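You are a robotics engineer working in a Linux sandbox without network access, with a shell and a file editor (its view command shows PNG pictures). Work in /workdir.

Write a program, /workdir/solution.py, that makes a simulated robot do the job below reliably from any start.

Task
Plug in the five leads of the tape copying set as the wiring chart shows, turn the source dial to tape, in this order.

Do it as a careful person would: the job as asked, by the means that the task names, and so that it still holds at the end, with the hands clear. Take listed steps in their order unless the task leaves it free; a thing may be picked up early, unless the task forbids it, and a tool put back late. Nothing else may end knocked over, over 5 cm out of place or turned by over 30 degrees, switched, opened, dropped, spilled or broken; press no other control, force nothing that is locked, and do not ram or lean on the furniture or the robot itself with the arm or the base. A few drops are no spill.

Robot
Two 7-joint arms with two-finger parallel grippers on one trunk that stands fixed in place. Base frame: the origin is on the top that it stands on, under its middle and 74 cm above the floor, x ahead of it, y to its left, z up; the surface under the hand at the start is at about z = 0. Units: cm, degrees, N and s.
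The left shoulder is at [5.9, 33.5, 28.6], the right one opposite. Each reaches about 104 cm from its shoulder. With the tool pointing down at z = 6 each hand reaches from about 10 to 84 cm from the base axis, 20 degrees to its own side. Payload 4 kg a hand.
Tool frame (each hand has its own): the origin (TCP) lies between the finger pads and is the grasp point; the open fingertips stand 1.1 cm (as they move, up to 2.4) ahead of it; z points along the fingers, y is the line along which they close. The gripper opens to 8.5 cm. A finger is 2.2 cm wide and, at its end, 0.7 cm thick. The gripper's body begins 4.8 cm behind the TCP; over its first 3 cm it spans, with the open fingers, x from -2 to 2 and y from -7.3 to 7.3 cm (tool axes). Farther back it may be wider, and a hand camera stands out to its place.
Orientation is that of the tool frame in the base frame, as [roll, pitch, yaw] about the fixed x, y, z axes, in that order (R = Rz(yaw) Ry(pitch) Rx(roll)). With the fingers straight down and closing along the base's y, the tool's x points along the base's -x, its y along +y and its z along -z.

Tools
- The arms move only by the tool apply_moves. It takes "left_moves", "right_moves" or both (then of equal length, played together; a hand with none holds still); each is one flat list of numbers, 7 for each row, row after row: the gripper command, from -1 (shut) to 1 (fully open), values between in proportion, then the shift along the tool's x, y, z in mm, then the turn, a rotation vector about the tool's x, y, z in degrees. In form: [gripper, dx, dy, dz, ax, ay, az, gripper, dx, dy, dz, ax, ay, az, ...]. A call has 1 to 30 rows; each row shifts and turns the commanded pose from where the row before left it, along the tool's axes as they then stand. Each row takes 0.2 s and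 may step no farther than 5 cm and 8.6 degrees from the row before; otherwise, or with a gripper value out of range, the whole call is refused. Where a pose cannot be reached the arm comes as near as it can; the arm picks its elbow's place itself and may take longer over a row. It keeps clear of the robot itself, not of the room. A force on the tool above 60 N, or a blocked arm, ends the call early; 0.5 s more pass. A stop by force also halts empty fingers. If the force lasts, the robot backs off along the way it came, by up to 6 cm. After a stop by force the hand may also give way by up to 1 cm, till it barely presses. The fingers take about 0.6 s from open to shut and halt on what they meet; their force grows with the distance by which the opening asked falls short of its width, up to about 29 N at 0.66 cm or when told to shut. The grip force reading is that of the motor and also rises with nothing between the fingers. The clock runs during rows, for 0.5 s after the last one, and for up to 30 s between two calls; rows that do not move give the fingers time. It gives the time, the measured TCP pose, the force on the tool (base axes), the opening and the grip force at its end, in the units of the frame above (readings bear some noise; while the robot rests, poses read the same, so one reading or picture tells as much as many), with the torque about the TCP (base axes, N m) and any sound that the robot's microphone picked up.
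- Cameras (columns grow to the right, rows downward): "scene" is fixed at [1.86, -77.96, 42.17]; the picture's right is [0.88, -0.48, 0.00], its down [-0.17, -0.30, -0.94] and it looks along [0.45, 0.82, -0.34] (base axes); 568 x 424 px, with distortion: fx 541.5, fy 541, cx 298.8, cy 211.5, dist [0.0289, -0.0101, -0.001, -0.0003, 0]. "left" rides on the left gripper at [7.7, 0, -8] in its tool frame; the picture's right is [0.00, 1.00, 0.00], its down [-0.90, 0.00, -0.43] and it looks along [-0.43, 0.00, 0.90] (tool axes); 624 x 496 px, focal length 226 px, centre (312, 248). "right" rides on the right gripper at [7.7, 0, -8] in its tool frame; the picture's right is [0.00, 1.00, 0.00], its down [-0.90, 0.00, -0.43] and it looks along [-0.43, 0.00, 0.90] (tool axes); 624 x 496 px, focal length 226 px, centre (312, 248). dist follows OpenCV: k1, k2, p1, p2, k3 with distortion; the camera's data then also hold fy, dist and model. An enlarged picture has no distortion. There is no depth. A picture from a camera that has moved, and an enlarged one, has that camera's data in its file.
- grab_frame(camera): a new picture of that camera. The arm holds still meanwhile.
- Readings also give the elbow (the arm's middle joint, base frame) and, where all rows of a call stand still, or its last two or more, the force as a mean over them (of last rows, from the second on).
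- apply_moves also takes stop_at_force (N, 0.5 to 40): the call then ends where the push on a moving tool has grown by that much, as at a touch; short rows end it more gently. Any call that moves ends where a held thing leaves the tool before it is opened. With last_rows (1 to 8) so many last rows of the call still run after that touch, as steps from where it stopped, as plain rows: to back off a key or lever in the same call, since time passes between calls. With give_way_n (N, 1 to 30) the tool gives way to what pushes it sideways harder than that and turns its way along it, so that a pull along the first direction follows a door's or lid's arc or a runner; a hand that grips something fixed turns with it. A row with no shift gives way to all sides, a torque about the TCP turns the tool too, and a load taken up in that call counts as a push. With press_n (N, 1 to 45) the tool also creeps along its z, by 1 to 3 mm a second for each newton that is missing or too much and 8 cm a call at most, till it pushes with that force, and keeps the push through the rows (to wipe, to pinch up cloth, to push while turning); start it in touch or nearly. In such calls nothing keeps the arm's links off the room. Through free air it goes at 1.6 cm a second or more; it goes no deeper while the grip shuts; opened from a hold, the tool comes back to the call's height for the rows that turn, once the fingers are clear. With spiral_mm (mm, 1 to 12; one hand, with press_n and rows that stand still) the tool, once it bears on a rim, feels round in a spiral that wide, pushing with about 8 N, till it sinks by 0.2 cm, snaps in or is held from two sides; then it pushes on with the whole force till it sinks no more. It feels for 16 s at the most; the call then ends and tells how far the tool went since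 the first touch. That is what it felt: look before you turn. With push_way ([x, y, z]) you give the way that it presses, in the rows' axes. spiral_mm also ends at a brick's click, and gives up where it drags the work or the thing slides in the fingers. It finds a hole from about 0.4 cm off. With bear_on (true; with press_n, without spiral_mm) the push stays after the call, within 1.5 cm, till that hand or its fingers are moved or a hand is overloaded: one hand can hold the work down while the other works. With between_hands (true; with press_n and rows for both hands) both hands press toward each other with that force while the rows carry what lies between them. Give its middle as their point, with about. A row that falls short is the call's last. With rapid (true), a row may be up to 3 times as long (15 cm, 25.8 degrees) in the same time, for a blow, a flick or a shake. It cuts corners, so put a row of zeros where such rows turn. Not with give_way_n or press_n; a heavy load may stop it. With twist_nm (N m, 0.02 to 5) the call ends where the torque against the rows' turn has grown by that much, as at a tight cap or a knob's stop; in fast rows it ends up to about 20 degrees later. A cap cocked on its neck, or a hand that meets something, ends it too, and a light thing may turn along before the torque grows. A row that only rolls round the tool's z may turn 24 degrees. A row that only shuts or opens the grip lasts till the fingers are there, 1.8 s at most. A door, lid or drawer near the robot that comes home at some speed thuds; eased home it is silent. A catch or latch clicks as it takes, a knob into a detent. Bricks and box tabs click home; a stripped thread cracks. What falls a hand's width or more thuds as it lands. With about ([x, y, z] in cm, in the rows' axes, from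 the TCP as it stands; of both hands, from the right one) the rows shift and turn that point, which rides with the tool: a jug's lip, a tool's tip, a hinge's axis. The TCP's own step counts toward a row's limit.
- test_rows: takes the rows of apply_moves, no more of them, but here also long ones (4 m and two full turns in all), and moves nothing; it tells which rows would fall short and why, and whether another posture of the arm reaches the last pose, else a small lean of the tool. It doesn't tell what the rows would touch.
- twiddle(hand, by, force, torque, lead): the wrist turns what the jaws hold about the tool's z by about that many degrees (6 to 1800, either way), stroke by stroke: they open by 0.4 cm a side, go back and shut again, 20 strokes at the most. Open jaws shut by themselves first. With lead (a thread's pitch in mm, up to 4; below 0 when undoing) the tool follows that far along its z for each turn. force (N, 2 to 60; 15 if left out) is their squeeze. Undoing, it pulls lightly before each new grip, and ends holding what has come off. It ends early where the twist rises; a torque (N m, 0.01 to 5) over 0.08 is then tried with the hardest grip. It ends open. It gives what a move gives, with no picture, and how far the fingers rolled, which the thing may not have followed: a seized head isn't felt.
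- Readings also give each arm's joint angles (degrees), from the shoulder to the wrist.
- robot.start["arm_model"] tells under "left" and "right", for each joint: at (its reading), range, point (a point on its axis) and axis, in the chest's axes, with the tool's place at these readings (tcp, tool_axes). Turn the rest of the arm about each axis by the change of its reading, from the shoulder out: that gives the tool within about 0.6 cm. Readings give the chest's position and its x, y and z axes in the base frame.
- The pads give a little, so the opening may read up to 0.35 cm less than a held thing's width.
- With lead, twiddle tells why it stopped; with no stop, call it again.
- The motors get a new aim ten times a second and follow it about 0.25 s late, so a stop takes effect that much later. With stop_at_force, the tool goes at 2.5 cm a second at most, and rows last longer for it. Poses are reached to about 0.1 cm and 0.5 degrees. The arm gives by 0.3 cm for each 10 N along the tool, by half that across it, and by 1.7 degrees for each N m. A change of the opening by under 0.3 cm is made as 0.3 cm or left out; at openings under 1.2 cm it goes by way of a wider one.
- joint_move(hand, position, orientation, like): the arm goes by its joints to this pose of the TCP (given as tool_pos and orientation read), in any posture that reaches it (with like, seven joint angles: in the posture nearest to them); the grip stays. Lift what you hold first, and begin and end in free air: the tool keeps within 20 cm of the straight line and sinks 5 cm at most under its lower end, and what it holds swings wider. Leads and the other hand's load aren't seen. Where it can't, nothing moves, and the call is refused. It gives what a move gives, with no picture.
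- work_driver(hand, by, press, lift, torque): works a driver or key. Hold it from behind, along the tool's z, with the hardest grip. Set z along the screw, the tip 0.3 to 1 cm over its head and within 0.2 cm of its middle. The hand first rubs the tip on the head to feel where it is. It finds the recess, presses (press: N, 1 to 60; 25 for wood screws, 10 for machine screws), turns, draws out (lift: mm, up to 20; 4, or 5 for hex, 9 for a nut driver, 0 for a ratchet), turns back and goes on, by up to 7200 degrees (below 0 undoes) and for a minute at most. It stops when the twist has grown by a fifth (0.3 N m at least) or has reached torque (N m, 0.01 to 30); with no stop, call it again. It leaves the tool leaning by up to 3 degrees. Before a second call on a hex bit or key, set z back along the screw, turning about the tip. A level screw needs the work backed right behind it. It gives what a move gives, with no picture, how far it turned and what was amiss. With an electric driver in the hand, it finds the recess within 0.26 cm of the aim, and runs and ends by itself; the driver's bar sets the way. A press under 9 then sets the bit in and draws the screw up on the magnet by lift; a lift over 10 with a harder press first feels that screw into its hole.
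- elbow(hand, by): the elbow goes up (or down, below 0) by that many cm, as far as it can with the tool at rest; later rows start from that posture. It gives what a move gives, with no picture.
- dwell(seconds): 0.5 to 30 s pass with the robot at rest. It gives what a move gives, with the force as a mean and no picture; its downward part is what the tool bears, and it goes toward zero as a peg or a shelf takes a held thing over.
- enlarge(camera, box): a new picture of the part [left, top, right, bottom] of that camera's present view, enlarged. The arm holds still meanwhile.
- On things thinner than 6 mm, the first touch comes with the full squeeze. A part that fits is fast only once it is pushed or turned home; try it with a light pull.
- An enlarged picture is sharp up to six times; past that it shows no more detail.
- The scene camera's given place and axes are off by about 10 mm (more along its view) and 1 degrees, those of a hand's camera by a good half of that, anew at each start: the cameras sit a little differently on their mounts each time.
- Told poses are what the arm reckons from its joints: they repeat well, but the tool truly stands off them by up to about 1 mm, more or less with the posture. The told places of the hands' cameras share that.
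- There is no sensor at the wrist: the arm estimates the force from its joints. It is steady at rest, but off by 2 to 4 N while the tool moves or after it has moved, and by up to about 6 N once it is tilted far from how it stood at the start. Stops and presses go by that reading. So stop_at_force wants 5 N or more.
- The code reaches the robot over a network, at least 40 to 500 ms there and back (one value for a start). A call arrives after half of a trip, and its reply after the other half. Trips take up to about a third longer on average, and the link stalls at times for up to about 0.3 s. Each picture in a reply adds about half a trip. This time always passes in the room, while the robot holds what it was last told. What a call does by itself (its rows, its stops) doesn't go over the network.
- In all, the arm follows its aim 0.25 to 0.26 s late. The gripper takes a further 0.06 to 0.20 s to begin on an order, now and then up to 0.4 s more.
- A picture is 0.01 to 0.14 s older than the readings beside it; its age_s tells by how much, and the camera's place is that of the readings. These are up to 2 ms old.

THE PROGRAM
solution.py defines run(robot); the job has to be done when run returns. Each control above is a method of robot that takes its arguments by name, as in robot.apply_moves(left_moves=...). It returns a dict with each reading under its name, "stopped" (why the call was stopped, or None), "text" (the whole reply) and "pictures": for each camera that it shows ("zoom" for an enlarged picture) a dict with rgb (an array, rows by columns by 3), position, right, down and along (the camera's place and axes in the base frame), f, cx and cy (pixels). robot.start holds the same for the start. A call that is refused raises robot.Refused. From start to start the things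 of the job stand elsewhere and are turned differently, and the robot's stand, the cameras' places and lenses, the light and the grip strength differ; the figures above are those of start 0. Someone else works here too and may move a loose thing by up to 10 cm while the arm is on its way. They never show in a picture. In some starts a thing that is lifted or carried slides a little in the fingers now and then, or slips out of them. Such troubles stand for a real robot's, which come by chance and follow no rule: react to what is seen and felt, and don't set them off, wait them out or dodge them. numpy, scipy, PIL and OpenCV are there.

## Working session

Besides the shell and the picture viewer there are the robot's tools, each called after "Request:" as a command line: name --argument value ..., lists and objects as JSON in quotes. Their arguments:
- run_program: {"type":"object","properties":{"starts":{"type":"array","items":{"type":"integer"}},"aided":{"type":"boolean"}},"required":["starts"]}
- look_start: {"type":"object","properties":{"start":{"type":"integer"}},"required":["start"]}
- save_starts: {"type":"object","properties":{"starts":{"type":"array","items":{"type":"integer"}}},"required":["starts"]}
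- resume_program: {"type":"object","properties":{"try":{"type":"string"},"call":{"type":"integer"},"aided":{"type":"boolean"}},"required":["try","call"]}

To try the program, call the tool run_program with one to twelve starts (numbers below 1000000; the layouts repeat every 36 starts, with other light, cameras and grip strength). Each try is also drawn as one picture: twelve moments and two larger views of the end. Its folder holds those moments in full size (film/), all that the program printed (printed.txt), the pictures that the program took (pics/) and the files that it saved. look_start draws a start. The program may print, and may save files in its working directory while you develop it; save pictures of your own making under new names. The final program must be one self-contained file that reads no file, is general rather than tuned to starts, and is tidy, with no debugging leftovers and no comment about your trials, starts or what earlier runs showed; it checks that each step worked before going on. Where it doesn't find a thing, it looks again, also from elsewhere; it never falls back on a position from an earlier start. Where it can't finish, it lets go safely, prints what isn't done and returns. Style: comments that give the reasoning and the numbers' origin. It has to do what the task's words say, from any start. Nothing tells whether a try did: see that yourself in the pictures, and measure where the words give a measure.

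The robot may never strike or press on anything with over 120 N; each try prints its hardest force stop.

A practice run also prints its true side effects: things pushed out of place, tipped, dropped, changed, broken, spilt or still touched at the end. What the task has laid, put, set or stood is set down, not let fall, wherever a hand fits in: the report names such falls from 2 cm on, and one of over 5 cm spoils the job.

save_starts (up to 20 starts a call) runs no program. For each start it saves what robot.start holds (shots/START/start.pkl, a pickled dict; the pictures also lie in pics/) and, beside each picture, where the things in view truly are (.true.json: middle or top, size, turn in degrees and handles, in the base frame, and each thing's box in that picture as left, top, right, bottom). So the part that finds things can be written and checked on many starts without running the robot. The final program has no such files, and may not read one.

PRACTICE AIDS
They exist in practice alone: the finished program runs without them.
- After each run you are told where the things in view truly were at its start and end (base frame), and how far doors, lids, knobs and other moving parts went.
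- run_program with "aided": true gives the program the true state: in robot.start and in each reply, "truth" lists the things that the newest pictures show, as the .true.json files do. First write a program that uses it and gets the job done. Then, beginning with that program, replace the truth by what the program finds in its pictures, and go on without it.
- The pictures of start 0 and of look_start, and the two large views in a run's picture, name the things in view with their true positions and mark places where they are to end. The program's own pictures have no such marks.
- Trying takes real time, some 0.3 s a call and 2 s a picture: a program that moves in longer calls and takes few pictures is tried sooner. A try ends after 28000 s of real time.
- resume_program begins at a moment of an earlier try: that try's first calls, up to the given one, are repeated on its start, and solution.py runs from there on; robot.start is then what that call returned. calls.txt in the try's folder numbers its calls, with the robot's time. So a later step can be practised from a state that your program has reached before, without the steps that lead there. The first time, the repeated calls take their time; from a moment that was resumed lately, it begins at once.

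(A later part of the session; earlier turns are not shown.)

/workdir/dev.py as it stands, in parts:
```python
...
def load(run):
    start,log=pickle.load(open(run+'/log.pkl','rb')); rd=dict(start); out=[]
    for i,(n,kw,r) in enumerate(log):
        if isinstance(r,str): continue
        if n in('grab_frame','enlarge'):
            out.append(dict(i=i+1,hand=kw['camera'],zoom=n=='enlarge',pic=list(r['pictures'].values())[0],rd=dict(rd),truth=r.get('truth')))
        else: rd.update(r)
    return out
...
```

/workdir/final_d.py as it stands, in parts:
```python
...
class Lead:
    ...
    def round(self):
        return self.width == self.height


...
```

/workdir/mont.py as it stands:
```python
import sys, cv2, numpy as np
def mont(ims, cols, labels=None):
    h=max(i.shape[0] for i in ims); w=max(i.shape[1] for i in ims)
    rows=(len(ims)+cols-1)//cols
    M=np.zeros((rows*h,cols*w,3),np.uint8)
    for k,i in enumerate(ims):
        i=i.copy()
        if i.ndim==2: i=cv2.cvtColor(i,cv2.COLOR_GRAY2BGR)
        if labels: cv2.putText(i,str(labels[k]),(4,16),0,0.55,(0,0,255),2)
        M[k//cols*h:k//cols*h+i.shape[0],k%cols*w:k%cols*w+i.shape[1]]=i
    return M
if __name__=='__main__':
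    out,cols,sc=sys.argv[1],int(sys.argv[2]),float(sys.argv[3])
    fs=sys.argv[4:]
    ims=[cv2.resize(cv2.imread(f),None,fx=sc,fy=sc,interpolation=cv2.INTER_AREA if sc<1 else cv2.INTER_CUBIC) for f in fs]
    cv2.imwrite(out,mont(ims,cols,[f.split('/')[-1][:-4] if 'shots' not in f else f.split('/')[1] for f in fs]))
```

Request:
run_program --starts '[7600,7854,8111,8364,8620,8873,9126,9381,9635,9888,10141,10395]'

```text
start 7600: the program ran to its end; ended at 1362 s after 762 calls; force stops 0; side effects: none; picture: runs/047_start7600/film.png
truly, at the start (base frame, cm): red lead middle [21.0, 28.3, 0.3]; red plug middle [33.3, 28.6, 0.6], turned -104.0 degrees; red plug middle [31.8, 22.4, 0.6], turned -104.0 degrees; yellow lead middle [18.7, 11.7, 0.3]; yellow plug middle [30.4, 9.0, 0.6], turned -118.0 degrees; yellow plug middle [27.4, 3.4, 0.6], turned -118.0 degrees; green lead middle [21.1, -12.9, 0.3]; green plug middle [28.7, -3.2, 0.6], turned -53.0 degrees; green plug middle [32.6, -8.3, 0.6], turned -53.0 degrees; white lead middle [24.6, -30.8, 0.3]; white plug middle [33.6, -22.4, 0.6], turned -62.0 degrees; white plug middle [36.6, -28.0, 0.6], turned -62.0 degrees; blue lead middle [22.3, -42.9, 0.3]; blue plug middle [29.9, -33.5, 0.5], turned -54.0 degrees; blue plug middle [33.6, -38.7, 0.5], turned -54.0 degrees; source dial middle [46.2, -12.8, 8.1], turned to 0.0 degrees (shut 0.0, open 120.0)
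truly, at the end (base frame, cm): red lead middle [29.3, -3.1, 1.9]; red plug middle [40.9, 3.0, 3.6], turned -90.0 degrees; red plug middle [40.9, -8.9, 3.6], turned -90.0 degrees; yellow lead middle [29.4, 22.3, 1.6]; yellow plug middle [40.7, 26.7, 3.6], turned -91.0 degrees; yellow plug middle [40.7, 18.8, 3.6], turned -90.0 degrees; green lead middle [29.9, -29.8, 1.8]; green plug middle [40.8, -20.5, 3.6], turned -90.0 degrees; green plug middle [40.9, -39.3, 3.6], turned -90.0 degrees; white lead middle [29.3, 0.8, 1.8]; white plug middle [40.9, 6.8, 3.6], turned -90.0 degrees; white plug middle [40.9, -5.3, 3.6], turned -90.0 degrees; blue lead middle [29.4, -22.5, 1.7]; blue plug middle [40.7, -16.6, 3.6], turned -89.0 degrees; blue plug middle [40.6, -28.7, 3.6], turned -92.0 degrees; source dial middle [48.0, -12.9, 8.1], turned to 120.0 degrees (shut 0.0, open 120.0)
truly, parts that move: source dial turns from 0 (shut) to 120 (open) degrees: 0 at the start, 0 to 120 on the way, 120 at the end
All five leads are plugged in and the dial is at TAPE.

start 7854: the program ran to its end; ended at 1155 s after 685 calls; force stops 0; side effects: none; picture: runs/047_start7854/film.png
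truly, at the start (base frame, cm): red lead middle [16.6, 17.6, 0.3]; red plug middle [28.9, 17.2, 0.6], turned -107.0 degrees; red plug middle [27.0, 11.1, 0.6], turned -107.0 degrees; yellow lead middle [28.2, 5.9, 0.3]; yellow plug middle [40.1, 4.1, 0.6], turned -114.0 degrees; yellow plug middle [37.5, -1.7, 0.6], turned -114.0 degrees; green lead middle [27.9, -10.0, 0.3]; green plug middle [40.2, -9.9, 0.6], turned -105.0 degrees; green plug middle [38.6, -16.1, 0.6], turned -105.0 degrees; white lead middle [26.4, -21.0, 0.3]; white plug middle [38.6, -22.5, 0.6], turned -112.0 degrees; white plug middle [36.2, -28.5, 0.6], turned -112.0 degrees; blue lead middle [21.9, -33.1, 0.3]; blue plug middle [34.0, -33.8, 0.5], turned -109.0 degrees; blue plug middle [31.9, -39.9, 0.5], turned -109.0 degrees; source dial middle [51.7, -17.2, 8.1], turned to 0.0 degrees (shut 0.0, open 120.0)
truly, at the end (base frame, cm): red lead middle [34.3, -7.4, 1.9]; red plug middle [45.9, -1.3, 3.6], turned -90.0 degrees; red plug middle [45.9, -13.2, 3.6], turned -90.0 degrees; yellow lead middle [34.4, 18.6, 1.6]; yellow plug middle [45.7, 23.6, 3.6], turned -90.0 degrees; yellow plug middle [45.7, 14.5, 3.6], turned -90.0 degrees; green lead middle [34.9, -33.8, 1.7]; green plug middle [45.9, -24.8, 3.6], turned -90.0 degrees; green plug middle [45.9, -43.3, 3.6], turned -91.0 degrees; white lead middle [34.4, -3.4, 1.8]; white plug middle [45.9, 2.5, 3.6], turned -90.0 degrees; white plug middle [45.9, -9.6, 3.6], turned -90.0 degrees; blue lead middle [34.4, -27.2, 1.8]; blue plug middle [45.7, -20.9, 3.6], turned -89.0 degrees; blue plug middle [45.7, -33.9, 3.6], turned -91.0 degrees; source dial middle [53.0, -17.2, 8.1], turned to 120.0 degrees (shut 0.0, open 120.0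)
truly, parts that move: source dial turns from 0 (shut) to 120 (open) degrees: 0 at the start, 0 to 120 on the way, 120 at the end
All five leads are plugged in and the dial is at TAPE.

start 8111: the program ran to its end; ended at 1504 s after 891 calls; force stops 0; side effects: none; picture: runs/047_start8111/film.png
truly, at the start (base frame, cm): red lead middle [22.0, 28.4, 0.3]; red plug middle [31.7, 36.1, 0.6], turned -65.0 degrees; red plug middle [34.0, 30.4, 0.6], turned -67.0 degrees; yellow lead middle [21.5, 16.2, 0.5]; yellow plug middle [31.9, 21.6, 0.6], turned 120.0 degrees; yellow plug middle [32.3, 15.0, 0.6], turned 76.0 degrees; green lead middle [25.2, 0.2, 0.3]; green plug middle [34.3, 8.5, 0.6], turned -62.0 degrees; green plug middle [37.3, 2.8, 0.6], turned -62.0 degrees; white lead middle [27.6, -12.6, 0.3]; white plug middle [39.4, -9.0, 0.6], turned -88.0 degrees; white plug middle [39.6, -15.4, 0.6], turned -88.0 degrees; blue lead middle [23.2, -25.9, 0.3]; blue plug middle [34.7, -22.2, 0.5], turned -87.0 degrees; blue plug middle [34.9, -28.6, 0.5], turned -87.0 degrees; source dial middle [52.6, -1.8, 8.1], turned to 0.0 degrees (shut 0.0, open 120.0)
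truly, at the end (base frame, cm): red lead middle [34.2, 7.3, 1.9]; red plug middle [45.9, 12.8, 3.6], turned -90.0 degrees; red plug middle [45.8, 2.0, 3.6], turned -90.0 degrees; yellow lead middle [35.1, 32.3, 2.0]; yellow plug middle [45.7, 36.9, 3.6], turned 90.0 degrees; yellow plug middle [45.5, 28.6, 3.6], turned 90.0 degrees; green lead middle [34.8, -18.3, 1.7]; green plug middle [45.9, -9.6, 3.6], turned -89.0 degrees; green plug middle [45.9, -27.0, 3.6], turned -90.0 degrees; white lead middle [34.2, 11.3, 1.8]; white plug middle [45.9, 16.6, 3.6], turned -90.0 degrees; white plug middle [45.7, 5.6, 3.6], turned -90.0 degrees; blue lead middle [34.2, -10.9, 1.8]; blue plug middle [45.6, -5.7, 3.6], turned -88.0 degrees; blue plug middle [45.6, -16.4, 3.6], turned -91.0 degrees; source dial middle [52.9, -1.9, 8.1], turned to 120.0 degrees (shut 0.0, open 120.0)
truly, parts that move: source dial turns from 0 (shut) to 120 (open) degrees: 0 at the start, 0 to 120 on the way, 120 at the end
Not done: the green lead is not home in IN of the small speaker.

start 8364: the program ran to its end; ended at 1161 s after 746 calls; force stops 0; side effects: none; picture: runs/047_start8364/film.png
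truly, at the start (base frame, cm): red lead middle [18.1, 21.3, 0.3]; red plug middle [26.2, 30.6, 0.6], turned -56.0 degrees; red plug middle [29.7, 25.3, 0.6], turned -56.0 degrees; yellow lead middle [16.3, 8.6, 0.3]; yellow plug middle [28.2, 7.0, 0.6], turned -113.0 degrees; yellow plug middle [25.7, 1.1, 0.6], turned -113.0 degrees; green lead middle [27.7, -4.0, 0.3]; green plug middle [39.2, 0.4, 0.6], turned -84.0 degrees; green plug middle [39.8, -6.0, 0.6], turned -84.0 degrees; white lead middle [26.7, -15.0, 0.3]; white plug middle [38.9, -14.0, 0.6], turned -100.0 degrees; white plug middle [37.8, -20.3, 0.6], turned -101.0 degrees; blue lead middle [28.3, -23.7, 0.3]; blue plug middle [40.2, -25.9, 0.5], turned -117.0 degrees; blue plug middle [37.3, -31.7, 0.5], turned -116.0 degrees; source dial middle [52.9, -7.0, 8.1], turned to 0.0 degrees (shut 0.0, open 120.0)
truly, at the end (base frame, cm): red lead middle [34.3, 2.8, 1.9]; red plug middle [45.9, 9.0, 3.6], turned -90.0 degrees; red plug middle [45.9, -2.9, 3.6], turned -90.0 degrees; yellow lead middle [34.3, 28.5, 1.6]; yellow plug middle [45.7, 33.0, 3.6], turned -91.0 degrees; yellow plug middle [45.7, 24.8, 3.6], turned -90.0 degrees; green lead middle [34.9, -23.7, 1.7]; green plug middle [45.8, -14.5, 3.6], turned -90.0 degrees; green plug middle [45.9, -33.4, 3.6], turned -91.0 degrees; white lead middle [34.3, 6.8, 1.8]; white plug middle [45.8, 12.8, 3.6], turned -90.0 degrees; white plug middle [45.9, 0.7, 3.6], turned -90.0 degrees; blue lead middle [34.4, -16.8, 1.7]; blue plug middle [45.6, -10.7, 3.6], turned -90.0 degrees; blue plug middle [45.6, -23.1, 3.6], turned -90.0 degrees; source dial middle [52.9, -7.0, 8.1], turned to 120.0 degrees (shut 0.0, open 120.0)
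truly, parts that move: source dial turns from 0 (shut) to 120 (open) degrees: 0 at the start, 0 to 120 on the way, 120 at the end
All five leads are plugged in and the dial is at TAPE.

start 8620: the program ran to its end; ended at 1235 s after 743 calls; force stops 0; side effects: none; picture: runs/047_start8620/film.png
truly, at the start (base frame, cm): red lead middle [22.4, 35.1, 0.3]; red plug middle [33.1, 41.1, 0.6], turned -76.0 degrees; red plug middle [34.7, 34.9, 0.6], turned -76.0 degrees; yellow lead middle [25.3, 13.3, 0.3]; yellow plug middle [33.4, 22.2, 0.6], turned -57.0 degrees; yellow plug middle [36.8, 16.8, 0.6], turned -58.0 degrees; green lead middle [19.2, -0.3, 0.3]; green plug middle [27.3, 8.5, 0.6], turned -60.0 degrees; green plug middle [32.5, 0.7, 0.6], turned -76.0 degrees; white lead middle [22.1, -10.5, 0.3]; white plug middle [34.4, -11.0, 0.6], turned -107.0 degrees; white plug middle [32.5, -17.1, 0.6], turned -107.0 degrees; blue lead middle [22.9, -24.2, 0.3]; blue plug middle [34.8, -25.9, 0.5], turned -114.0 degrees; blue plug middle [32.2, -31.8, 0.5], turned -114.0 degrees; source dial middle [47.2, -2.8, 8.1], turned to 0.0 degrees (shut 0.0, open 120.0)
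truly, at the end (base frame, cm): red lead middle [29.3, 7.4, 1.9]; red plug middle [40.9, 13.8, 3.6], turned -90.0 degrees; red plug middle [40.9, 1.3, 3.6], turned -90.0 degrees; yellow lead middle [29.4, 33.8, 1.6]; yellow plug middle [40.7, 39.1, 3.6], turned -89.0 degrees; yellow plug middle [40.7, 29.6, 3.6], turned -90.0 degrees; green lead middle [34.9, -18.9, 2.4]; green plug middle [40.9, -10.3, 3.6], turned -90.0 degrees; green plug middle [40.9, -28.9, 3.6], turned -90.0 degrees; white lead middle [29.4, 11.2, 1.8]; white plug middle [40.9, 17.6, 3.6], turned -90.0 degrees; white plug middle [40.9, 4.9, 3.6], turned -90.0 degrees; blue lead middle [29.5, -11.6, 1.6]; blue plug middle [40.6, -6.4, 3.6], turned -88.0 degrees; blue plug middle [40.7, -18.0, 3.6], turned -92.0 degrees; source dial middle [48.0, -2.7, 8.1], turned to 120.0 degrees (shut 0.0, open 120.0)
truly, parts that move: source dial turns from 0 (shut) to 120 (open) degrees: 0 at the start, 0 to 120 on the way, 120 at the end
All five leads are plugged in and the dial is at TAPE.

start 8873: the program ran to its end; ended at 1443 s after 746 calls; force stops 0; side effects: none; picture: runs/047_start8873/film.png
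truly, at the start (base frame, cm): red lead middle [20.5, 37.0, 0.3]; red plug middle [32.3, 40.5, 0.6], turned -88.0 degrees; red plug middle [32.5, 34.1, 0.6], turned -88.0 degrees; yellow lead middle [22.2, 24.4, 0.3]; yellow plug middle [33.9, 21.6, 0.6], turned -118.0 degrees; yellow plug middle [30.9, 16.0, 0.6], turned -118.0 degrees; green lead middle [23.5, 2.5, 0.3]; green plug middle [35.1, 6.5, 0.6], turned -86.0 degrees; green plug middle [35.5, 0.1, 0.6], turned -86.0 degrees; white lead middle [23.8, -11.0, 0.3]; white plug middle [34.3, -5.3, 0.6], turned -72.0 degrees; white plug middle [36.3, -11.4, 0.6], turned -72.0 degrees; blue lead middle [10.6, -19.0, 0.3]; blue plug middle [22.1, -15.7, 0.5], turned -89.0 degrees; blue plug middle [22.2, -22.1, 0.5], turned -89.0 degrees; source dial middle [46.6, -2.1, 8.1], turned to 0.0 degrees (shut 0.0, open 120.0)
truly, at the end (base frame, cm): red lead middle [29.3, 7.8, 1.9]; red plug middle [40.9, 13.7, 3.6], turned -90.0 degrees; red plug middle [40.8, 2.4, 3.6], turned -91.0 degrees; yellow lead middle [29.2, 33.7, 1.6]; yellow plug middle [40.6, 38.4, 3.6], turned -92.0 degrees; yellow plug middle [40.5, 29.5, 3.6], turned -90.0 degrees; green lead middle [30.2, -19.9, 1.7]; green plug middle [40.6, -9.3, 3.6], turned -91.0 degrees; green plug middle [40.9, -31.0, 3.6], turned -90.0 degrees; white lead middle [29.3, 12.4, 1.8]; white plug middle [40.8, 17.5, 3.6], turned -90.0 degrees; white plug middle [40.9, 6.0, 3.6], turned -91.0 degrees; blue lead middle [29.3, -11.7, 1.7]; blue plug middle [40.4, -5.4, 3.6], turned -91.0 degrees; blue plug middle [40.6, -18.0, 3.6], turned -91.0 degrees; source dial middle [47.8, -1.8, 8.1], turned to 120.0 degrees (shut 0.0, open 120.0)
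truly, parts that move: source dial turns from 0 (shut) to 120 (open) degrees: 0 at the start, 0 to 120 on the way, 120 at the end
All five leads are plugged in and the dial is at TAPE.

start 9126: the program ran to its end; ended at 1355 s after 703 calls; force stops 0; side effects: none; picture: runs/047_start9126/film.png
truly, at the start (base frame, cm): red lead middle [28.5, 35.0, 0.3]; red plug middle [40.8, 35.1, 0.6], turned -105.0 degrees; red plug middle [39.2, 28.9, 0.6], turned -105.0 degrees; yellow lead middle [27.8, 11.1, 0.3]; yellow plug middle [37.4, 18.4, 0.6], turned -68.0 degrees; yellow plug middle [39.8, 12.5, 0.6], turned -68.0 degrees; green lead middle [22.4, 2.4, 0.3]; green plug middle [34.5, 4.6, 0.6], turned -95.0 degrees; green plug middle [34.0, -1.8, 0.6], turned -95.0 degrees; white lead middle [24.1, -11.2, 0.3]; white plug middle [35.1, -5.7, 0.6], turned -79.0 degrees; white plug middle [36.3, -12.0, 0.6], turned -79.0 degrees; blue lead middle [25.3, -19.9, 0.3]; blue plug middle [37.2, -17.8, 0.5], turned -96.0 degrees; blue plug middle [36.5, -24.2, 0.5], turned -96.0 degrees; source dial middle [52.9, -2.0, 8.1], turned to 0.0 degrees (shut 0.0, open 120.0)
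truly, at the end (base frame, cm): red lead middle [34.3, 8.0, 1.9]; red plug middle [45.9, 14.0, 3.6], turned -90.0 degrees; red plug middle [45.9, 2.2, 3.6], turned -91.0 degrees; yellow lead middle [34.5, 35.4, 1.7]; yellow plug middle [45.7, 41.6, 3.7], turned -90.0 degrees; yellow plug middle [45.7, 29.8, 3.6], turned -90.0 degrees; green lead middle [34.8, -18.4, 1.7]; green plug middle [45.7, -9.4, 3.6], turned -91.0 degrees; green plug middle [45.9, -27.7, 3.6], turned -90.0 degrees; white lead middle [34.4, 11.7, 1.8]; white plug middle [45.9, 17.8, 3.6], turned -90.0 degrees; white plug middle [45.9, 5.8, 3.6], turned -91.0 degrees; blue lead middle [34.3, -11.6, 1.8]; blue plug middle [45.5, -5.5, 3.6], turned -91.0 degrees; blue plug middle [45.7, -17.9, 3.6], turned -90.0 degrees; source dial middle [52.9, -1.9, 8.1], turned to 120.0 degrees (shut 0.0, open 120.0)
truly, parts that move: source dial turns from 0 (shut) to 120 (open) degrees: 0 at the start, 0 to 120 on the way, 120 at the end
All five leads are plugged in and the dial is at TAPE.

start 9381: the program ran to its end; ended at 1224 s after 713 calls; force stops 0; side effects: none; picture: runs/047_start9381/film.png
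truly, at the start (base frame, cm): red lead middle [27.5, 42.6, 0.3]; red plug middle [39.7, 43.1, 0.6], turned -103.0 degrees; red plug middle [38.3, 36.9, 0.6], turned -103.0 degrees; yellow lead middle [24.7, 15.7, 0.3]; yellow plug middle [33.9, 23.5, 0.6], turned -65.0 degrees; yellow plug middle [36.6, 17.7, 0.6], turned -65.0 degrees; green lead middle [24.5, 1.7, 0.3]; green plug middle [33.2, 10.3, 0.6], turned -60.0 degrees; green plug middle [36.4, 4.8, 0.6], turned -60.0 degrees; white lead middle [26.1, -8.1, 0.3]; white plug middle [35.5, -0.8, 0.6], turned -69.0 degrees; white plug middle [38.7, -6.5, 0.6], turned -69.0 degrees; blue lead middle [25.2, -12.5, 0.5]; blue plug middle [36.9, -16.2, 0.5], turned -125.0 degrees; blue plug middle [33.0, -21.3, 0.5], turned -122.0 degrees; source dial middle [50.9, 2.7, 8.1], turned to 0.0 degrees (shut 0.0, open 120.0)
truly, at the end (base frame, cm): red lead middle [34.3, 12.7, 1.9]; red plug middle [45.9, 18.7, 3.6], turned -90.0 degrees; red plug middle [45.8, 7.0, 3.6], turned -91.0 degrees; yellow lead middle [34.3, 37.7, 1.6]; yellow plug middle [45.7, 42.3, 3.6], turned -89.0 degrees; yellow plug middle [45.7, 34.5, 3.6], turned -90.0 degrees; green lead middle [34.8, -13.4, 1.7]; green plug middle [45.7, -4.6, 3.6], turned -91.0 degrees; green plug middle [45.9, -22.5, 3.6], turned -90.0 degrees; white lead middle [34.4, 16.7, 1.8]; white plug middle [45.9, 22.5, 3.6], turned -90.0 degrees; white plug middle [45.9, 10.6, 3.6], turned -91.0 degrees; blue lead middle [34.3, -6.5, 1.7]; blue plug middle [45.5, -0.7, 3.6], turned -90.0 degrees; blue plug middle [45.6, -12.5, 3.6], turned -91.0 degrees; source dial middle [52.9, 2.9, 8.1], turned to 120.0 degrees (shut 0.0, open 120.0)
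truly, parts that move: source dial turns from 0 (shut) to 120 (open) degrees: 0 at the start, 0 to 120 on the way, 120 at the end
All five leads are plugged in and the dial is at TAPE.

start 9635: the program ran to its end; ended at 1313 s after 780 calls; force stops 0; side effects: none; picture: runs/047_start9635/film.png
truly, at the start (base frame, cm): red lead middle [21.3, 16.1, 0.3]; red plug middle [33.1, 19.6, 0.6], turned -88.0 degrees; red plug middle [33.3, 13.2, 0.6], turned -88.0 degrees; yellow lead middle [14.2, 1.5, 0.3]; yellow plug middle [25.9, 4.7, 0.6], turned -90.0 degrees; yellow plug middle [25.9, -1.7, 0.6], turned -90.0 degrees; green lead middle [24.7, -15.4, 0.3]; green plug middle [34.5, -8.0, 0.6], turned -68.0 degrees; green plug middle [36.9, -13.9, 0.6], turned -68.0 degrees; white lead middle [23.1, -26.6, 0.3]; white plug middle [34.9, -23.2, 0.6], turned -89.0 degrees; white plug middle [35.0, -29.6, 0.6], turned -89.0 degrees; blue lead middle [21.2, -36.3, 0.3]; blue plug middle [33.1, -38.0, 0.5], turned -114.0 degrees; blue plug middle [30.5, -43.8, 0.5], turned -114.0 degrees; source dial middle [47.9, -17.0, 8.1], turned to 0.0 degrees (shut 0.0, open 120.0)
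truly, at the end (base frame, cm): red lead middle [29.2, -7.3, 1.9]; red plug middle [40.9, -1.3, 3.6], turned -90.0 degrees; red plug middle [40.8, -13.0, 3.6], turned -91.0 degrees; yellow lead middle [29.4, 18.8, 1.5]; yellow plug middle [40.7, 23.9, 3.5], turned -90.0 degrees; yellow plug middle [40.7, 14.5, 3.6], turned -90.0 degrees; green lead middle [29.8, -33.5, 1.7]; green plug middle [40.7, -24.6, 3.6], turned -90.0 degrees; green plug middle [40.9, -42.6, 3.6], turned -89.0 degrees; white lead middle [29.4, -3.4, 1.8]; white plug middle [40.9, 2.5, 3.6], turned -90.0 degrees; white plug middle [40.9, -9.4, 3.6], turned -91.0 degrees; blue lead middle [29.3, -26.6, 1.8]; blue plug middle [40.5, -20.7, 3.6], turned -89.0 degrees; blue plug middle [40.6, -32.8, 3.6], turned -93.0 degrees; source dial middle [47.9, -17.1, 8.1], turned to 120.0 degrees (shut 0.0, open 120.0)
truly, parts that move: source dial turns from 0 (shut) to 120 (open) degrees: 0 at the start, 0 to 120 on the way, 120 at the end
All five leads are plugged in and the dial is at TAPE.

start 9888: the program ran to its end; ended at 1330 s after 698 calls; force stops 0; side effects: none; picture: runs/047_start9888/film.png
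truly, at the start (base frame, cm): red lead middle [30.2, 21.2, 0.3]; red plug middle [38.3, 30.7, 0.6], turned -54.0 degrees; red plug middle [41.6, 25.1, 0.6], turned -58.0 degrees; yellow lead middle [28.7, 11.5, 0.3]; yellow plug middle [39.3, 16.5, 0.6], turned -77.0 degrees; yellow plug middle [41.0, 10.4, 0.6], turned -84.0 degrees; green lead middle [23.0, -5.2, 0.3]; green plug middle [34.9, -1.8, 0.6], turned -89.0 degrees; green plug middle [35.0, -8.2, 0.6], turned -89.0 degrees; white lead middle [26.3, -15.6, 0.3]; white plug middle [38.6, -15.5, 0.6], turned -105.0 degrees; white plug middle [37.0, -21.7, 0.6], turned -105.0 degrees; blue lead middle [27.9, -33.3, 0.3]; blue plug middle [38.1, -26.8, 0.5], turned -73.0 degrees; blue plug middle [39.9, -32.9, 0.5], turned -73.0 degrees; source dial middle [51.7, -6.6, 8.1], turned to 0.0 degrees (shut 0.0, open 120.0)
truly, at the end (base frame, cm): red lead middle [34.2, 2.9, 1.9]; red plug middle [45.9, 8.6, 3.6], turned -89.0 degrees; red plug middle [45.8, -2.3, 3.6], turned -91.0 degrees; yellow lead middle [34.3, 28.5, 1.6]; yellow plug middle [45.7, 33.0, 3.6], turned -92.0 degrees; yellow plug middle [45.5, 24.4, 3.6], turned -90.0 degrees; green lead middle [34.8, -23.1, 1.7]; green plug middle [45.6, -14.0, 3.6], turned -91.0 degrees; green plug middle [45.9, -32.7, 3.6], turned -90.0 degrees; white lead middle [34.3, 6.9, 1.8]; white plug middle [45.9, 12.4, 3.6], turned -89.0 degrees; white plug middle [45.9, 1.3, 3.6], turned -91.0 degrees; blue lead middle [34.3, -16.1, 1.7]; blue plug middle [45.4, -10.1, 3.6], turned -91.0 degrees; blue plug middle [45.7, -22.3, 3.6], turned -90.0 degrees; source dial middle [52.8, -6.5, 8.1], turned to 120.0 degrees (shut 0.0, open 120.0)
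truly, parts that move: source dial turns from 0 (shut) to 120 (open) degrees: 0 at the start, 0 to 120 on the way, 120 at the end
All five leads are plugged in and the dial is at TAPE.

start 10141: the program ran to its end; ended at 1191 s after 713 calls; force stops 0; side effects: none; picture: runs/047_start10141/film.png
truly, at the start (base frame, cm): red lead middle [25.6, 27.4, 0.4]; red plug middle [37.2, 31.6, 0.6], turned -82.0 degrees; red plug middle [37.5, 26.1, 0.6], turned -85.0 degrees; yellow lead middle [28.4, 19.4, 0.3]; yellow plug middle [40.4, 17.1, 0.6], turned -109.0 degrees; yellow plug middle [37.4, 11.6, 0.6], turned -119.0 degrees; green lead middle [26.7, -1.2, 0.3]; green plug middle [38.9, 0.1, 0.6], turned -99.0 degrees; green plug middle [37.9, -6.2, 0.6], turned -99.0 degrees; white lead middle [26.9, -14.2, 0.3]; white plug middle [38.6, -10.3, 0.6], turned -87.0 degrees; white plug middle [38.9, -16.7, 0.6], turned -87.0 degrees; blue lead middle [19.9, -25.0, 0.3]; blue plug middle [31.6, -22.2, 0.5], turned -92.0 degrees; blue plug middle [31.4, -28.6, 0.5], turned -92.0 degrees; source dial middle [51.1, -6.3, 8.1], turned to 0.0 degrees (shut 0.0, open 120.0)
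truly, at the end (base frame, cm): red lead middle [34.3, 3.0, 1.9]; red plug middle [45.9, 8.7, 3.6], turned -90.0 degrees; red plug middle [45.9, -2.2, 3.6], turned -91.0 degrees; yellow lead middle [34.4, 27.8, 1.6]; yellow plug middle [45.7, 32.3, 3.6], turned -89.0 degrees; yellow plug middle [45.7, 24.5, 3.6], turned -90.0 degrees; green lead middle [35.1, -24.0, 1.7]; green plug middle [45.7, -13.9, 3.6], turned -91.0 degrees; green plug middle [45.9, -34.6, 3.6], turned -90.0 degrees; white lead middle [34.3, 7.0, 1.8]; white plug middle [45.8, 12.5, 3.6], turned -90.0 degrees; white plug middle [45.9, 1.4, 3.6], turned -91.0 degrees; blue lead middle [34.3, -16.2, 1.7]; blue plug middle [45.5, -10.0, 3.6], turned -90.0 degrees; blue plug middle [45.6, -22.8, 3.6], turned -93.0 degrees; source dial middle [52.9, -6.3, 8.1], turned to 120.0 degrees (shut 0.0, open 120.0)
truly, parts that move: source dial turns from 0 (shut) to 120 (open) degrees: 0 at the start, 0 to 120 on the way, 120 at the end
All five leads are plugged in and the dial is at TAPE.

start 10395: the program ran to its end; ended at 1160 s after 642 calls; force stops 0; side effects: none; picture: runs/047_start10395/film.png
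truly, at the start (base frame, cm): red lead middle [28.8, 27.4, 0.3]; red plug middle [41.1, 28.3, 0.6], turned -101.0 degrees; red plug middle [39.9, 22.0, 0.6], turned -101.0 degrees; yellow lead middle [26.8, 11.1, 0.3]; yellow plug middle [38.6, 13.6, 0.6], turned -94.0 degrees; yellow plug middle [38.2, 7.2, 0.6], turned -94.0 degrees; green lead middle [24.9, -12.6, 0.3]; green plug middle [35.1, -5.6, 0.6], turned -70.0 degrees; green plug middle [37.2, -11.7, 0.6], turned -69.0 degrees; white lead middle [23.2, -19.9, 0.4]; white plug middle [35.1, -17.9, 0.6], turned -91.0 degrees; white plug middle [34.9, -21.0, 0.6], turned -89.0 degrees; blue lead middle [25.8, -24.9, 0.3]; blue plug middle [37.2, -28.0, 0.5], turned -118.0 degrees; blue plug middle [34.6, -33.5, 0.5], turned -120.0 degrees; source dial middle [52.9, -12.0, 8.1], turned to 0.0 degrees (shut 0.0, open 120.0)
truly, at the end (base frame, cm): red lead middle [34.2, -2.6, 1.9]; red plug middle [45.9, 2.9, 3.6], turned -90.0 degrees; red plug middle [45.8, -7.9, 3.6], turned -91.0 degrees; yellow lead middle [34.3, 22.4, 1.5]; yellow plug middle [45.6, 27.5, 3.6], turned -88.0 degrees; yellow plug middle [45.6, 18.7, 3.6], turned -90.0 degrees; green lead middle [34.8, -28.4, 1.7]; green plug middle [45.7, -19.5, 3.6], turned -90.0 degrees; green plug middle [45.9, -37.8, 3.6], turned -90.0 degrees; white lead middle [34.3, 1.2, 1.8]; white plug middle [45.9, 6.7, 3.6], turned -90.0 degrees; white plug middle [45.9, -4.3, 3.6], turned -91.0 degrees; blue lead middle [34.3, -22.1, 1.8]; blue plug middle [45.5, -15.6, 3.6], turned -90.0 degrees; blue plug middle [45.6, -29.0, 3.6], turned -92.0 degrees; source dial middle [52.9, -12.0, 8.1], turned to 120.0 degrees (shut 0.0, open 120.0)
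truly, parts that move: source dial turns from 0 (shut) to 120 (open) degrees: 0 at the start, 0 to 120 on the way, 120 at the end
All five leads are plugged in and the dial is at TAPE.
```

```bash
cd /workdir; ls runs/047_start8111 runs/047_start8111/film; wc -l runs/047_start8111/calls.txt; sed -n 700,720p runs/047_start8111/calls.txt | cut -c1-260; ls runs/047_start8111/pics | tail -5
```

```text
runs/047_start8111:
calls.txt
film
film.png
pics
printed.txt
solution.py

runs/047_start8111/film:
00_0s.png
01_42s.png
02_86s.png
03_151s.png
04_220s.png
05_323s.png
06_482s.png
07_673s.png
08_876s.png
09_1095s.png
10_1287s.png
11_1504s.png
891 runs/047_start8111/calls.txt
700 1196.6 s apply_moves
701 1197.5 s apply_moves
702 1198.3 s apply_moves
703 1199.1 s apply_moves
704 1200.0 s apply_moves
705 1200.8 s apply_moves
706 1201.6 s apply_moves
707 1202.5 s apply_moves
708 1203.3 s apply_moves
709 1204.1 s apply_moves
710 1205.0 s apply_moves
711 1205.8 s apply_moves
712 1206.6 s apply_moves
713 1207.5 s apply_moves
714 1208.3 s apply_moves
715 1209.1 s apply_moves
716 1210.0 s apply_moves
717 1211.4 s apply_moves
718 1212.4 s apply_moves
719 1212.5 s test_rows
720 1214.6 s apply_moves
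933_zoom.png
936_zoom.json
936_zoom.png
947_zoom.json
947_zoom.png
```

View /workdir/runs/047_start8111/film.png

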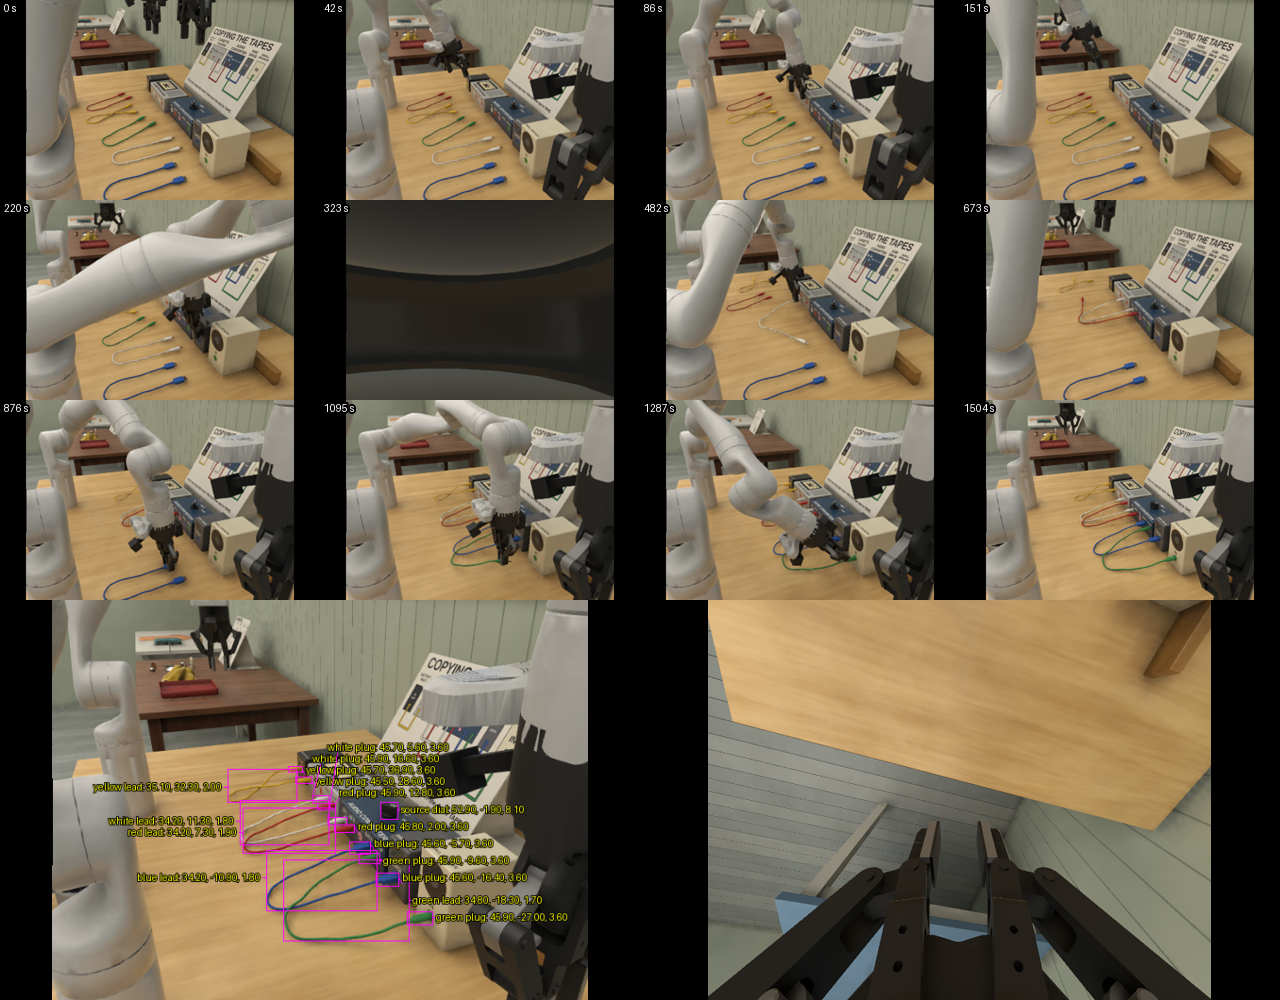

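```bash
cd /workdir && sed -n 640,800p runs/047_start8111/calls.txt | awk '{printf "%s:%s%s ", $1,$2,substr($4,1,1)} END {print ""}' | fold -w 220; ls runs/047_start8111/pics/*.png | tail -32 | xargs -n1 basename | tr '\n' ' '; grep -h -i "heard" -r runs/046_start121/notes.txt | head -3; python3 - <<'E'
import pickle,collections
start,log=pickle.load(open('runs/046_start121/log.pkl','rb'))
print(collections.Counter((n,str(r.get('heard'))) for n,kw,r in log if not isinstance(r,str) and r.get('heard')))
E
```

```text
640:1110.3a 641:1111.2a 642:1112.0a 643:1113.2a 644:1114.3a 645:1116.3a 646:1123.5j 647:1129.4j 648:1129.6t 649:1133.0a 650:1133.2e 651:1133.4t 652:1135.2a 653:1135.3e 654:1135.6t 655:1137.0a 656:1137.2e 657:1137.4t 658:
1138.7a 659:1138.8e 660:1139.1t 661:1140.6a 662:1140.8e 663:1141.1t 664:1142.4a 665:1142.6e 666:1144.7a 667:1151.3j 668:1157.2j 669:1157.4t 670:1160.0a 671:1160.1e 672:1160.4t 673:1161.6a 674:1161.8e 675:1162.0t 676:1163
.9a 677:1164.0e 678:1164.3t 679:1165.9a 680:1166.0e 681:1168.6a 682:1171.5j 683:1177.5j 684:1177.6t 685:1181.1a 686:1181.2e 687:1182.4a 688:1182.5t 689:1185.3a 690:1187.9a 691:1189.1a 692:1189.9a 693:1190.8a 694:1191.6a 
695:1192.4a 696:1193.3a 697:1194.1a 698:1195.0a 699:1195.8a 700:1196.6a 701:1197.5a 702:1198.3a 703:1199.1a 704:1200.0a 705:1200.8a 706:1201.6a 707:1202.5a 708:1203.3a 709:1204.1a 710:1205.0a 711:1205.8a 712:1206.6a 713:
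1207.5a 714:1208.3a 715:1209.1a 716:1210.0a 717:1211.4a 718:1212.4a 719:1212.5t 720:1214.6a 721:1214.7e 722:1216.9a 723:1221.1j 724:1227.3j 725:1228.4a 726:1228.5t 727:1232.0a 728:1233.9a 729:1235.4a 730:1236.2a 731:1237
.0a 732:1237.9a 733:1238.7a 734:1239.5a 735:1240.4a 736:1241.2a 737:1242.1a 738:1242.9a 739:1243.7a 740:1244.5a 741:1245.4a 742:1246.2a 743:1247.5a 744:1248.8a 745:1249.8a 746:1251.8a 747:1259.7j 748:1265.6j 749:1265.8t 
750:1269.2a 751:1269.3e 752:1271.6a 753:1276.1j 754:1282.1j 755:1283.1a 756:1283.2t 757:1286.6a 758:1288.4a 759:1289.8a 760:1290.7a 761:1291.5a 762:1292.3a 763:1293.2a 764:1294.0a 765:1294.8a 766:1295.7a 767:1296.5a 768:
1297.3a 769:1298.1a 770:1299.0a 771:1299.8a 772:1300.6a 773:1302.0a 774:1303.2a 775:1304.2a 776:1307.0a 777:1316.0j 778:1322.0j 779:1322.1t 780:1325.6a 781:1325.7e 782:1328.0a 783:1332.5j 784:1338.5j 785:1339.5a 786:1339
.7t 787:1343.0a 788:1343.9a 789:1345.7a 790:1347.1a 791:1348.0a 792:1348.8a 793:1349.6a 794:1350.5a 795:1351.3a 796:1352.1a 797:1353.0a 798:1353.8a 799:1354.7a 800:1355.5a 
670_zoom.png 673_zoom.png 681_zoom.png 703_zoom.png 706_zoom.png 709_zoom.png 712_zoom.png 715_zoom.png 718_zoom.png 725_zoom.png 728_zoom.png 731_zoom.png 734_zoom.png 740_zoom.png 775_zoom.png 806_zoom.png 837_zoom.png 868_zoom.png 898_zoom.png 901_zoom.png 904_zoom.png 907_zoom.png 910_zoom.png 916_zoom.png 919_zoom.png 922_zoom.png 925_zoom.png 929_zoom.png 930_zoom.png 933_zoom.png 936_zoom.png 947_zoom.png Counter({('apply_moves', 'snap'): 10, ('apply_moves', 'click, click'): 1})
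```

View /workdir/runs/047_start8620/film/11_1235s.png

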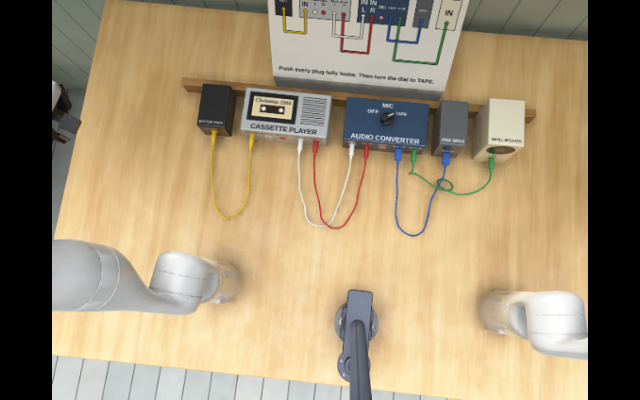

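```bash
cd /workdir && ls runs/047_start8111/pics/*.png | xargs -n1 basename | tr '\n' ' ' | fold -w 230 | head -3; python3 - <<'E'
import cv2,json,glob,re,numpy as np
from mont import mont
P='runs/047_start8111/pics/'
names=sorted(glob.glob(P+'*_zoom.png'))
ids=[int(n.split('/')[-1][:3]) for n in names]
sel=[i for i in ids if 640<=i<=703]+[740,868]
for i in sel:
    j=json.load(open(P+f'{i:03d}_zoom.json')); print(i,np.round(j['position'],1),round(j['f']))
cv2.imwrite('v/a.png',mont([cv2.resize(cv2.imread(P+f'{i:03d}_zoom.png'),None,fx=.5,fy=.5,interpolation=cv2.INTER_AREA) for i in sel],4,sel))
v=[]
for f in glob.glob('runs/0[234]*/notes.txt'):
    for l in open(f):
        m=re.search(r"in socket \((.*)\) \[\s*(\S+)\s+(\S+)\s*\]",l)
        if m: v.append((float(m[2]),float(m[3]),m[1],f.split('/')[1]))
a=np.array([x[0] for x in v]); print(len(a),np.percentile(a,[1,5,25,50,75,95,99]))
print(sorted([x for x in v if abs(x[0])>.17 and abs(x[0])<.45])[:40])
E
grep -n "in socket" src/g_job.py
```

```text
000_left.png 000_right.png 000_scene.png 009_left.png 011_left.png 014_left.png 016_left.png 018_left.png 021_left.png 023_left.png 025_left.png 029_zoom.png 032_zoom.png 036_zoom.png 040_zoom.png 043_zoom.png 044_zoom.png 047_zoo
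m.png 073_zoom.png 074_zoom.png 077_zoom.png 081_zoom.png 082_zoom.png 085_zoom.png 103_zoom.png 104_zoom.png 107_zoom.png 114_right.png 116_right.png 118_right.png 121_right.png 123_right.png 125_right.png 128_right.png 130_right
.png 133_zoom.png 136_zoom.png 140_zoom.png 143_zoom.png 146_zoom.png 147_zoom.png 150_zoom.png 154_zoom.png 155_zoom.png 158_zoom.png 169_zoom.png 170_zoom.png 173_zoom.png 176_zoom.png 177_zoom.png 181_zoom.png 198_zoom.png 199_
640 [ 28.5 -10.   15.2] 1130
655 [ 28.7 -40.1  47.3] 453
656 [ 28.7 -40.1  47.3] 453
663 [ 28.6 -27.3  19.1] 676
664 [ 28.6 -27.4  19.1] 1123
667 [ 32.2 -17.1  19.2] 1130
670 [ 39.  -27.5  23.9] 905
673 [ 21.6 -34.1  24.1] 905
681 [ 28.8 -27.3  15.7] 1130
703 [ 44.2 -27.2  27. ] 1123
740 [ 44.  -27.2  27. ] 1123
868 [ 44.  -27.3  27.2] 1130
635 [0.     0.     0.03   0.03   0.03   0.35   0.7122]
[(0.2, -0.02, "'cassette player', 'PLAY L'", '028_start7'), (0.27, -0.07, "'audio converter', 'SPKR'", '028_start19'), (0.29, -0.09, "'audio converter', 'DATA'", '020_start8'), (0.3, -0.0, "'audio converter', 'DATA'", '023_start8'), (0.3, 0.2, "'audio converter', 'IN L'", '046_start121'), (0.35, -0.19, "'audio converter', 'IN L'", '020_start8'), (0.35, -0.18, "'audio converter', 'IN R'", '020_start8'), (0.35, -0.05, "'cassette player', '9V IN'", '020_start8'), (0.35, -0.05, "'small speaker', 'IN'", '020_start10'), (0.35, -0.04, "'audio converter', 'SPKR'", '020_start8'), (0.35, 0.01, "'audio converter', 'DATA'", '020_start10'), (0.36, -0.36, "'disk drive', 'DATA'", '020_start10'), (0.36, -0.27, "'cassette player', '9V IN'", '020_start0'), (0.37, -0.05, "'cassette player', 'PLAY L'", '020_start8'), (0.37, -0.05, "'cassette player', 'PLAY R'", '020_start8'), (0.38, -0.05, "'cassette player', '9V IN'", '020_start8'), (0.38, 1.06,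 "'small speaker', 'IN'", '020_start0'), (0.39, 0.03, "'battery pack', '9V OUT'", '020_start8'), (0.39, 0.83, "'disk drive', 'DATA'", '020_start8'), (0.4, -0.02, "'audio converter', 'SPKR'", '020_start10'), (0.4, 0.0, "'cassette player', '9V IN'", '020_start8')]
263:        note('in socket', end, ((socket - plug.front) @ turned([0, 0, device.yaw]))[:2], 'yaw %.1f like %.2f' % (plug.yaw - device.yaw, plug.likeness))
```

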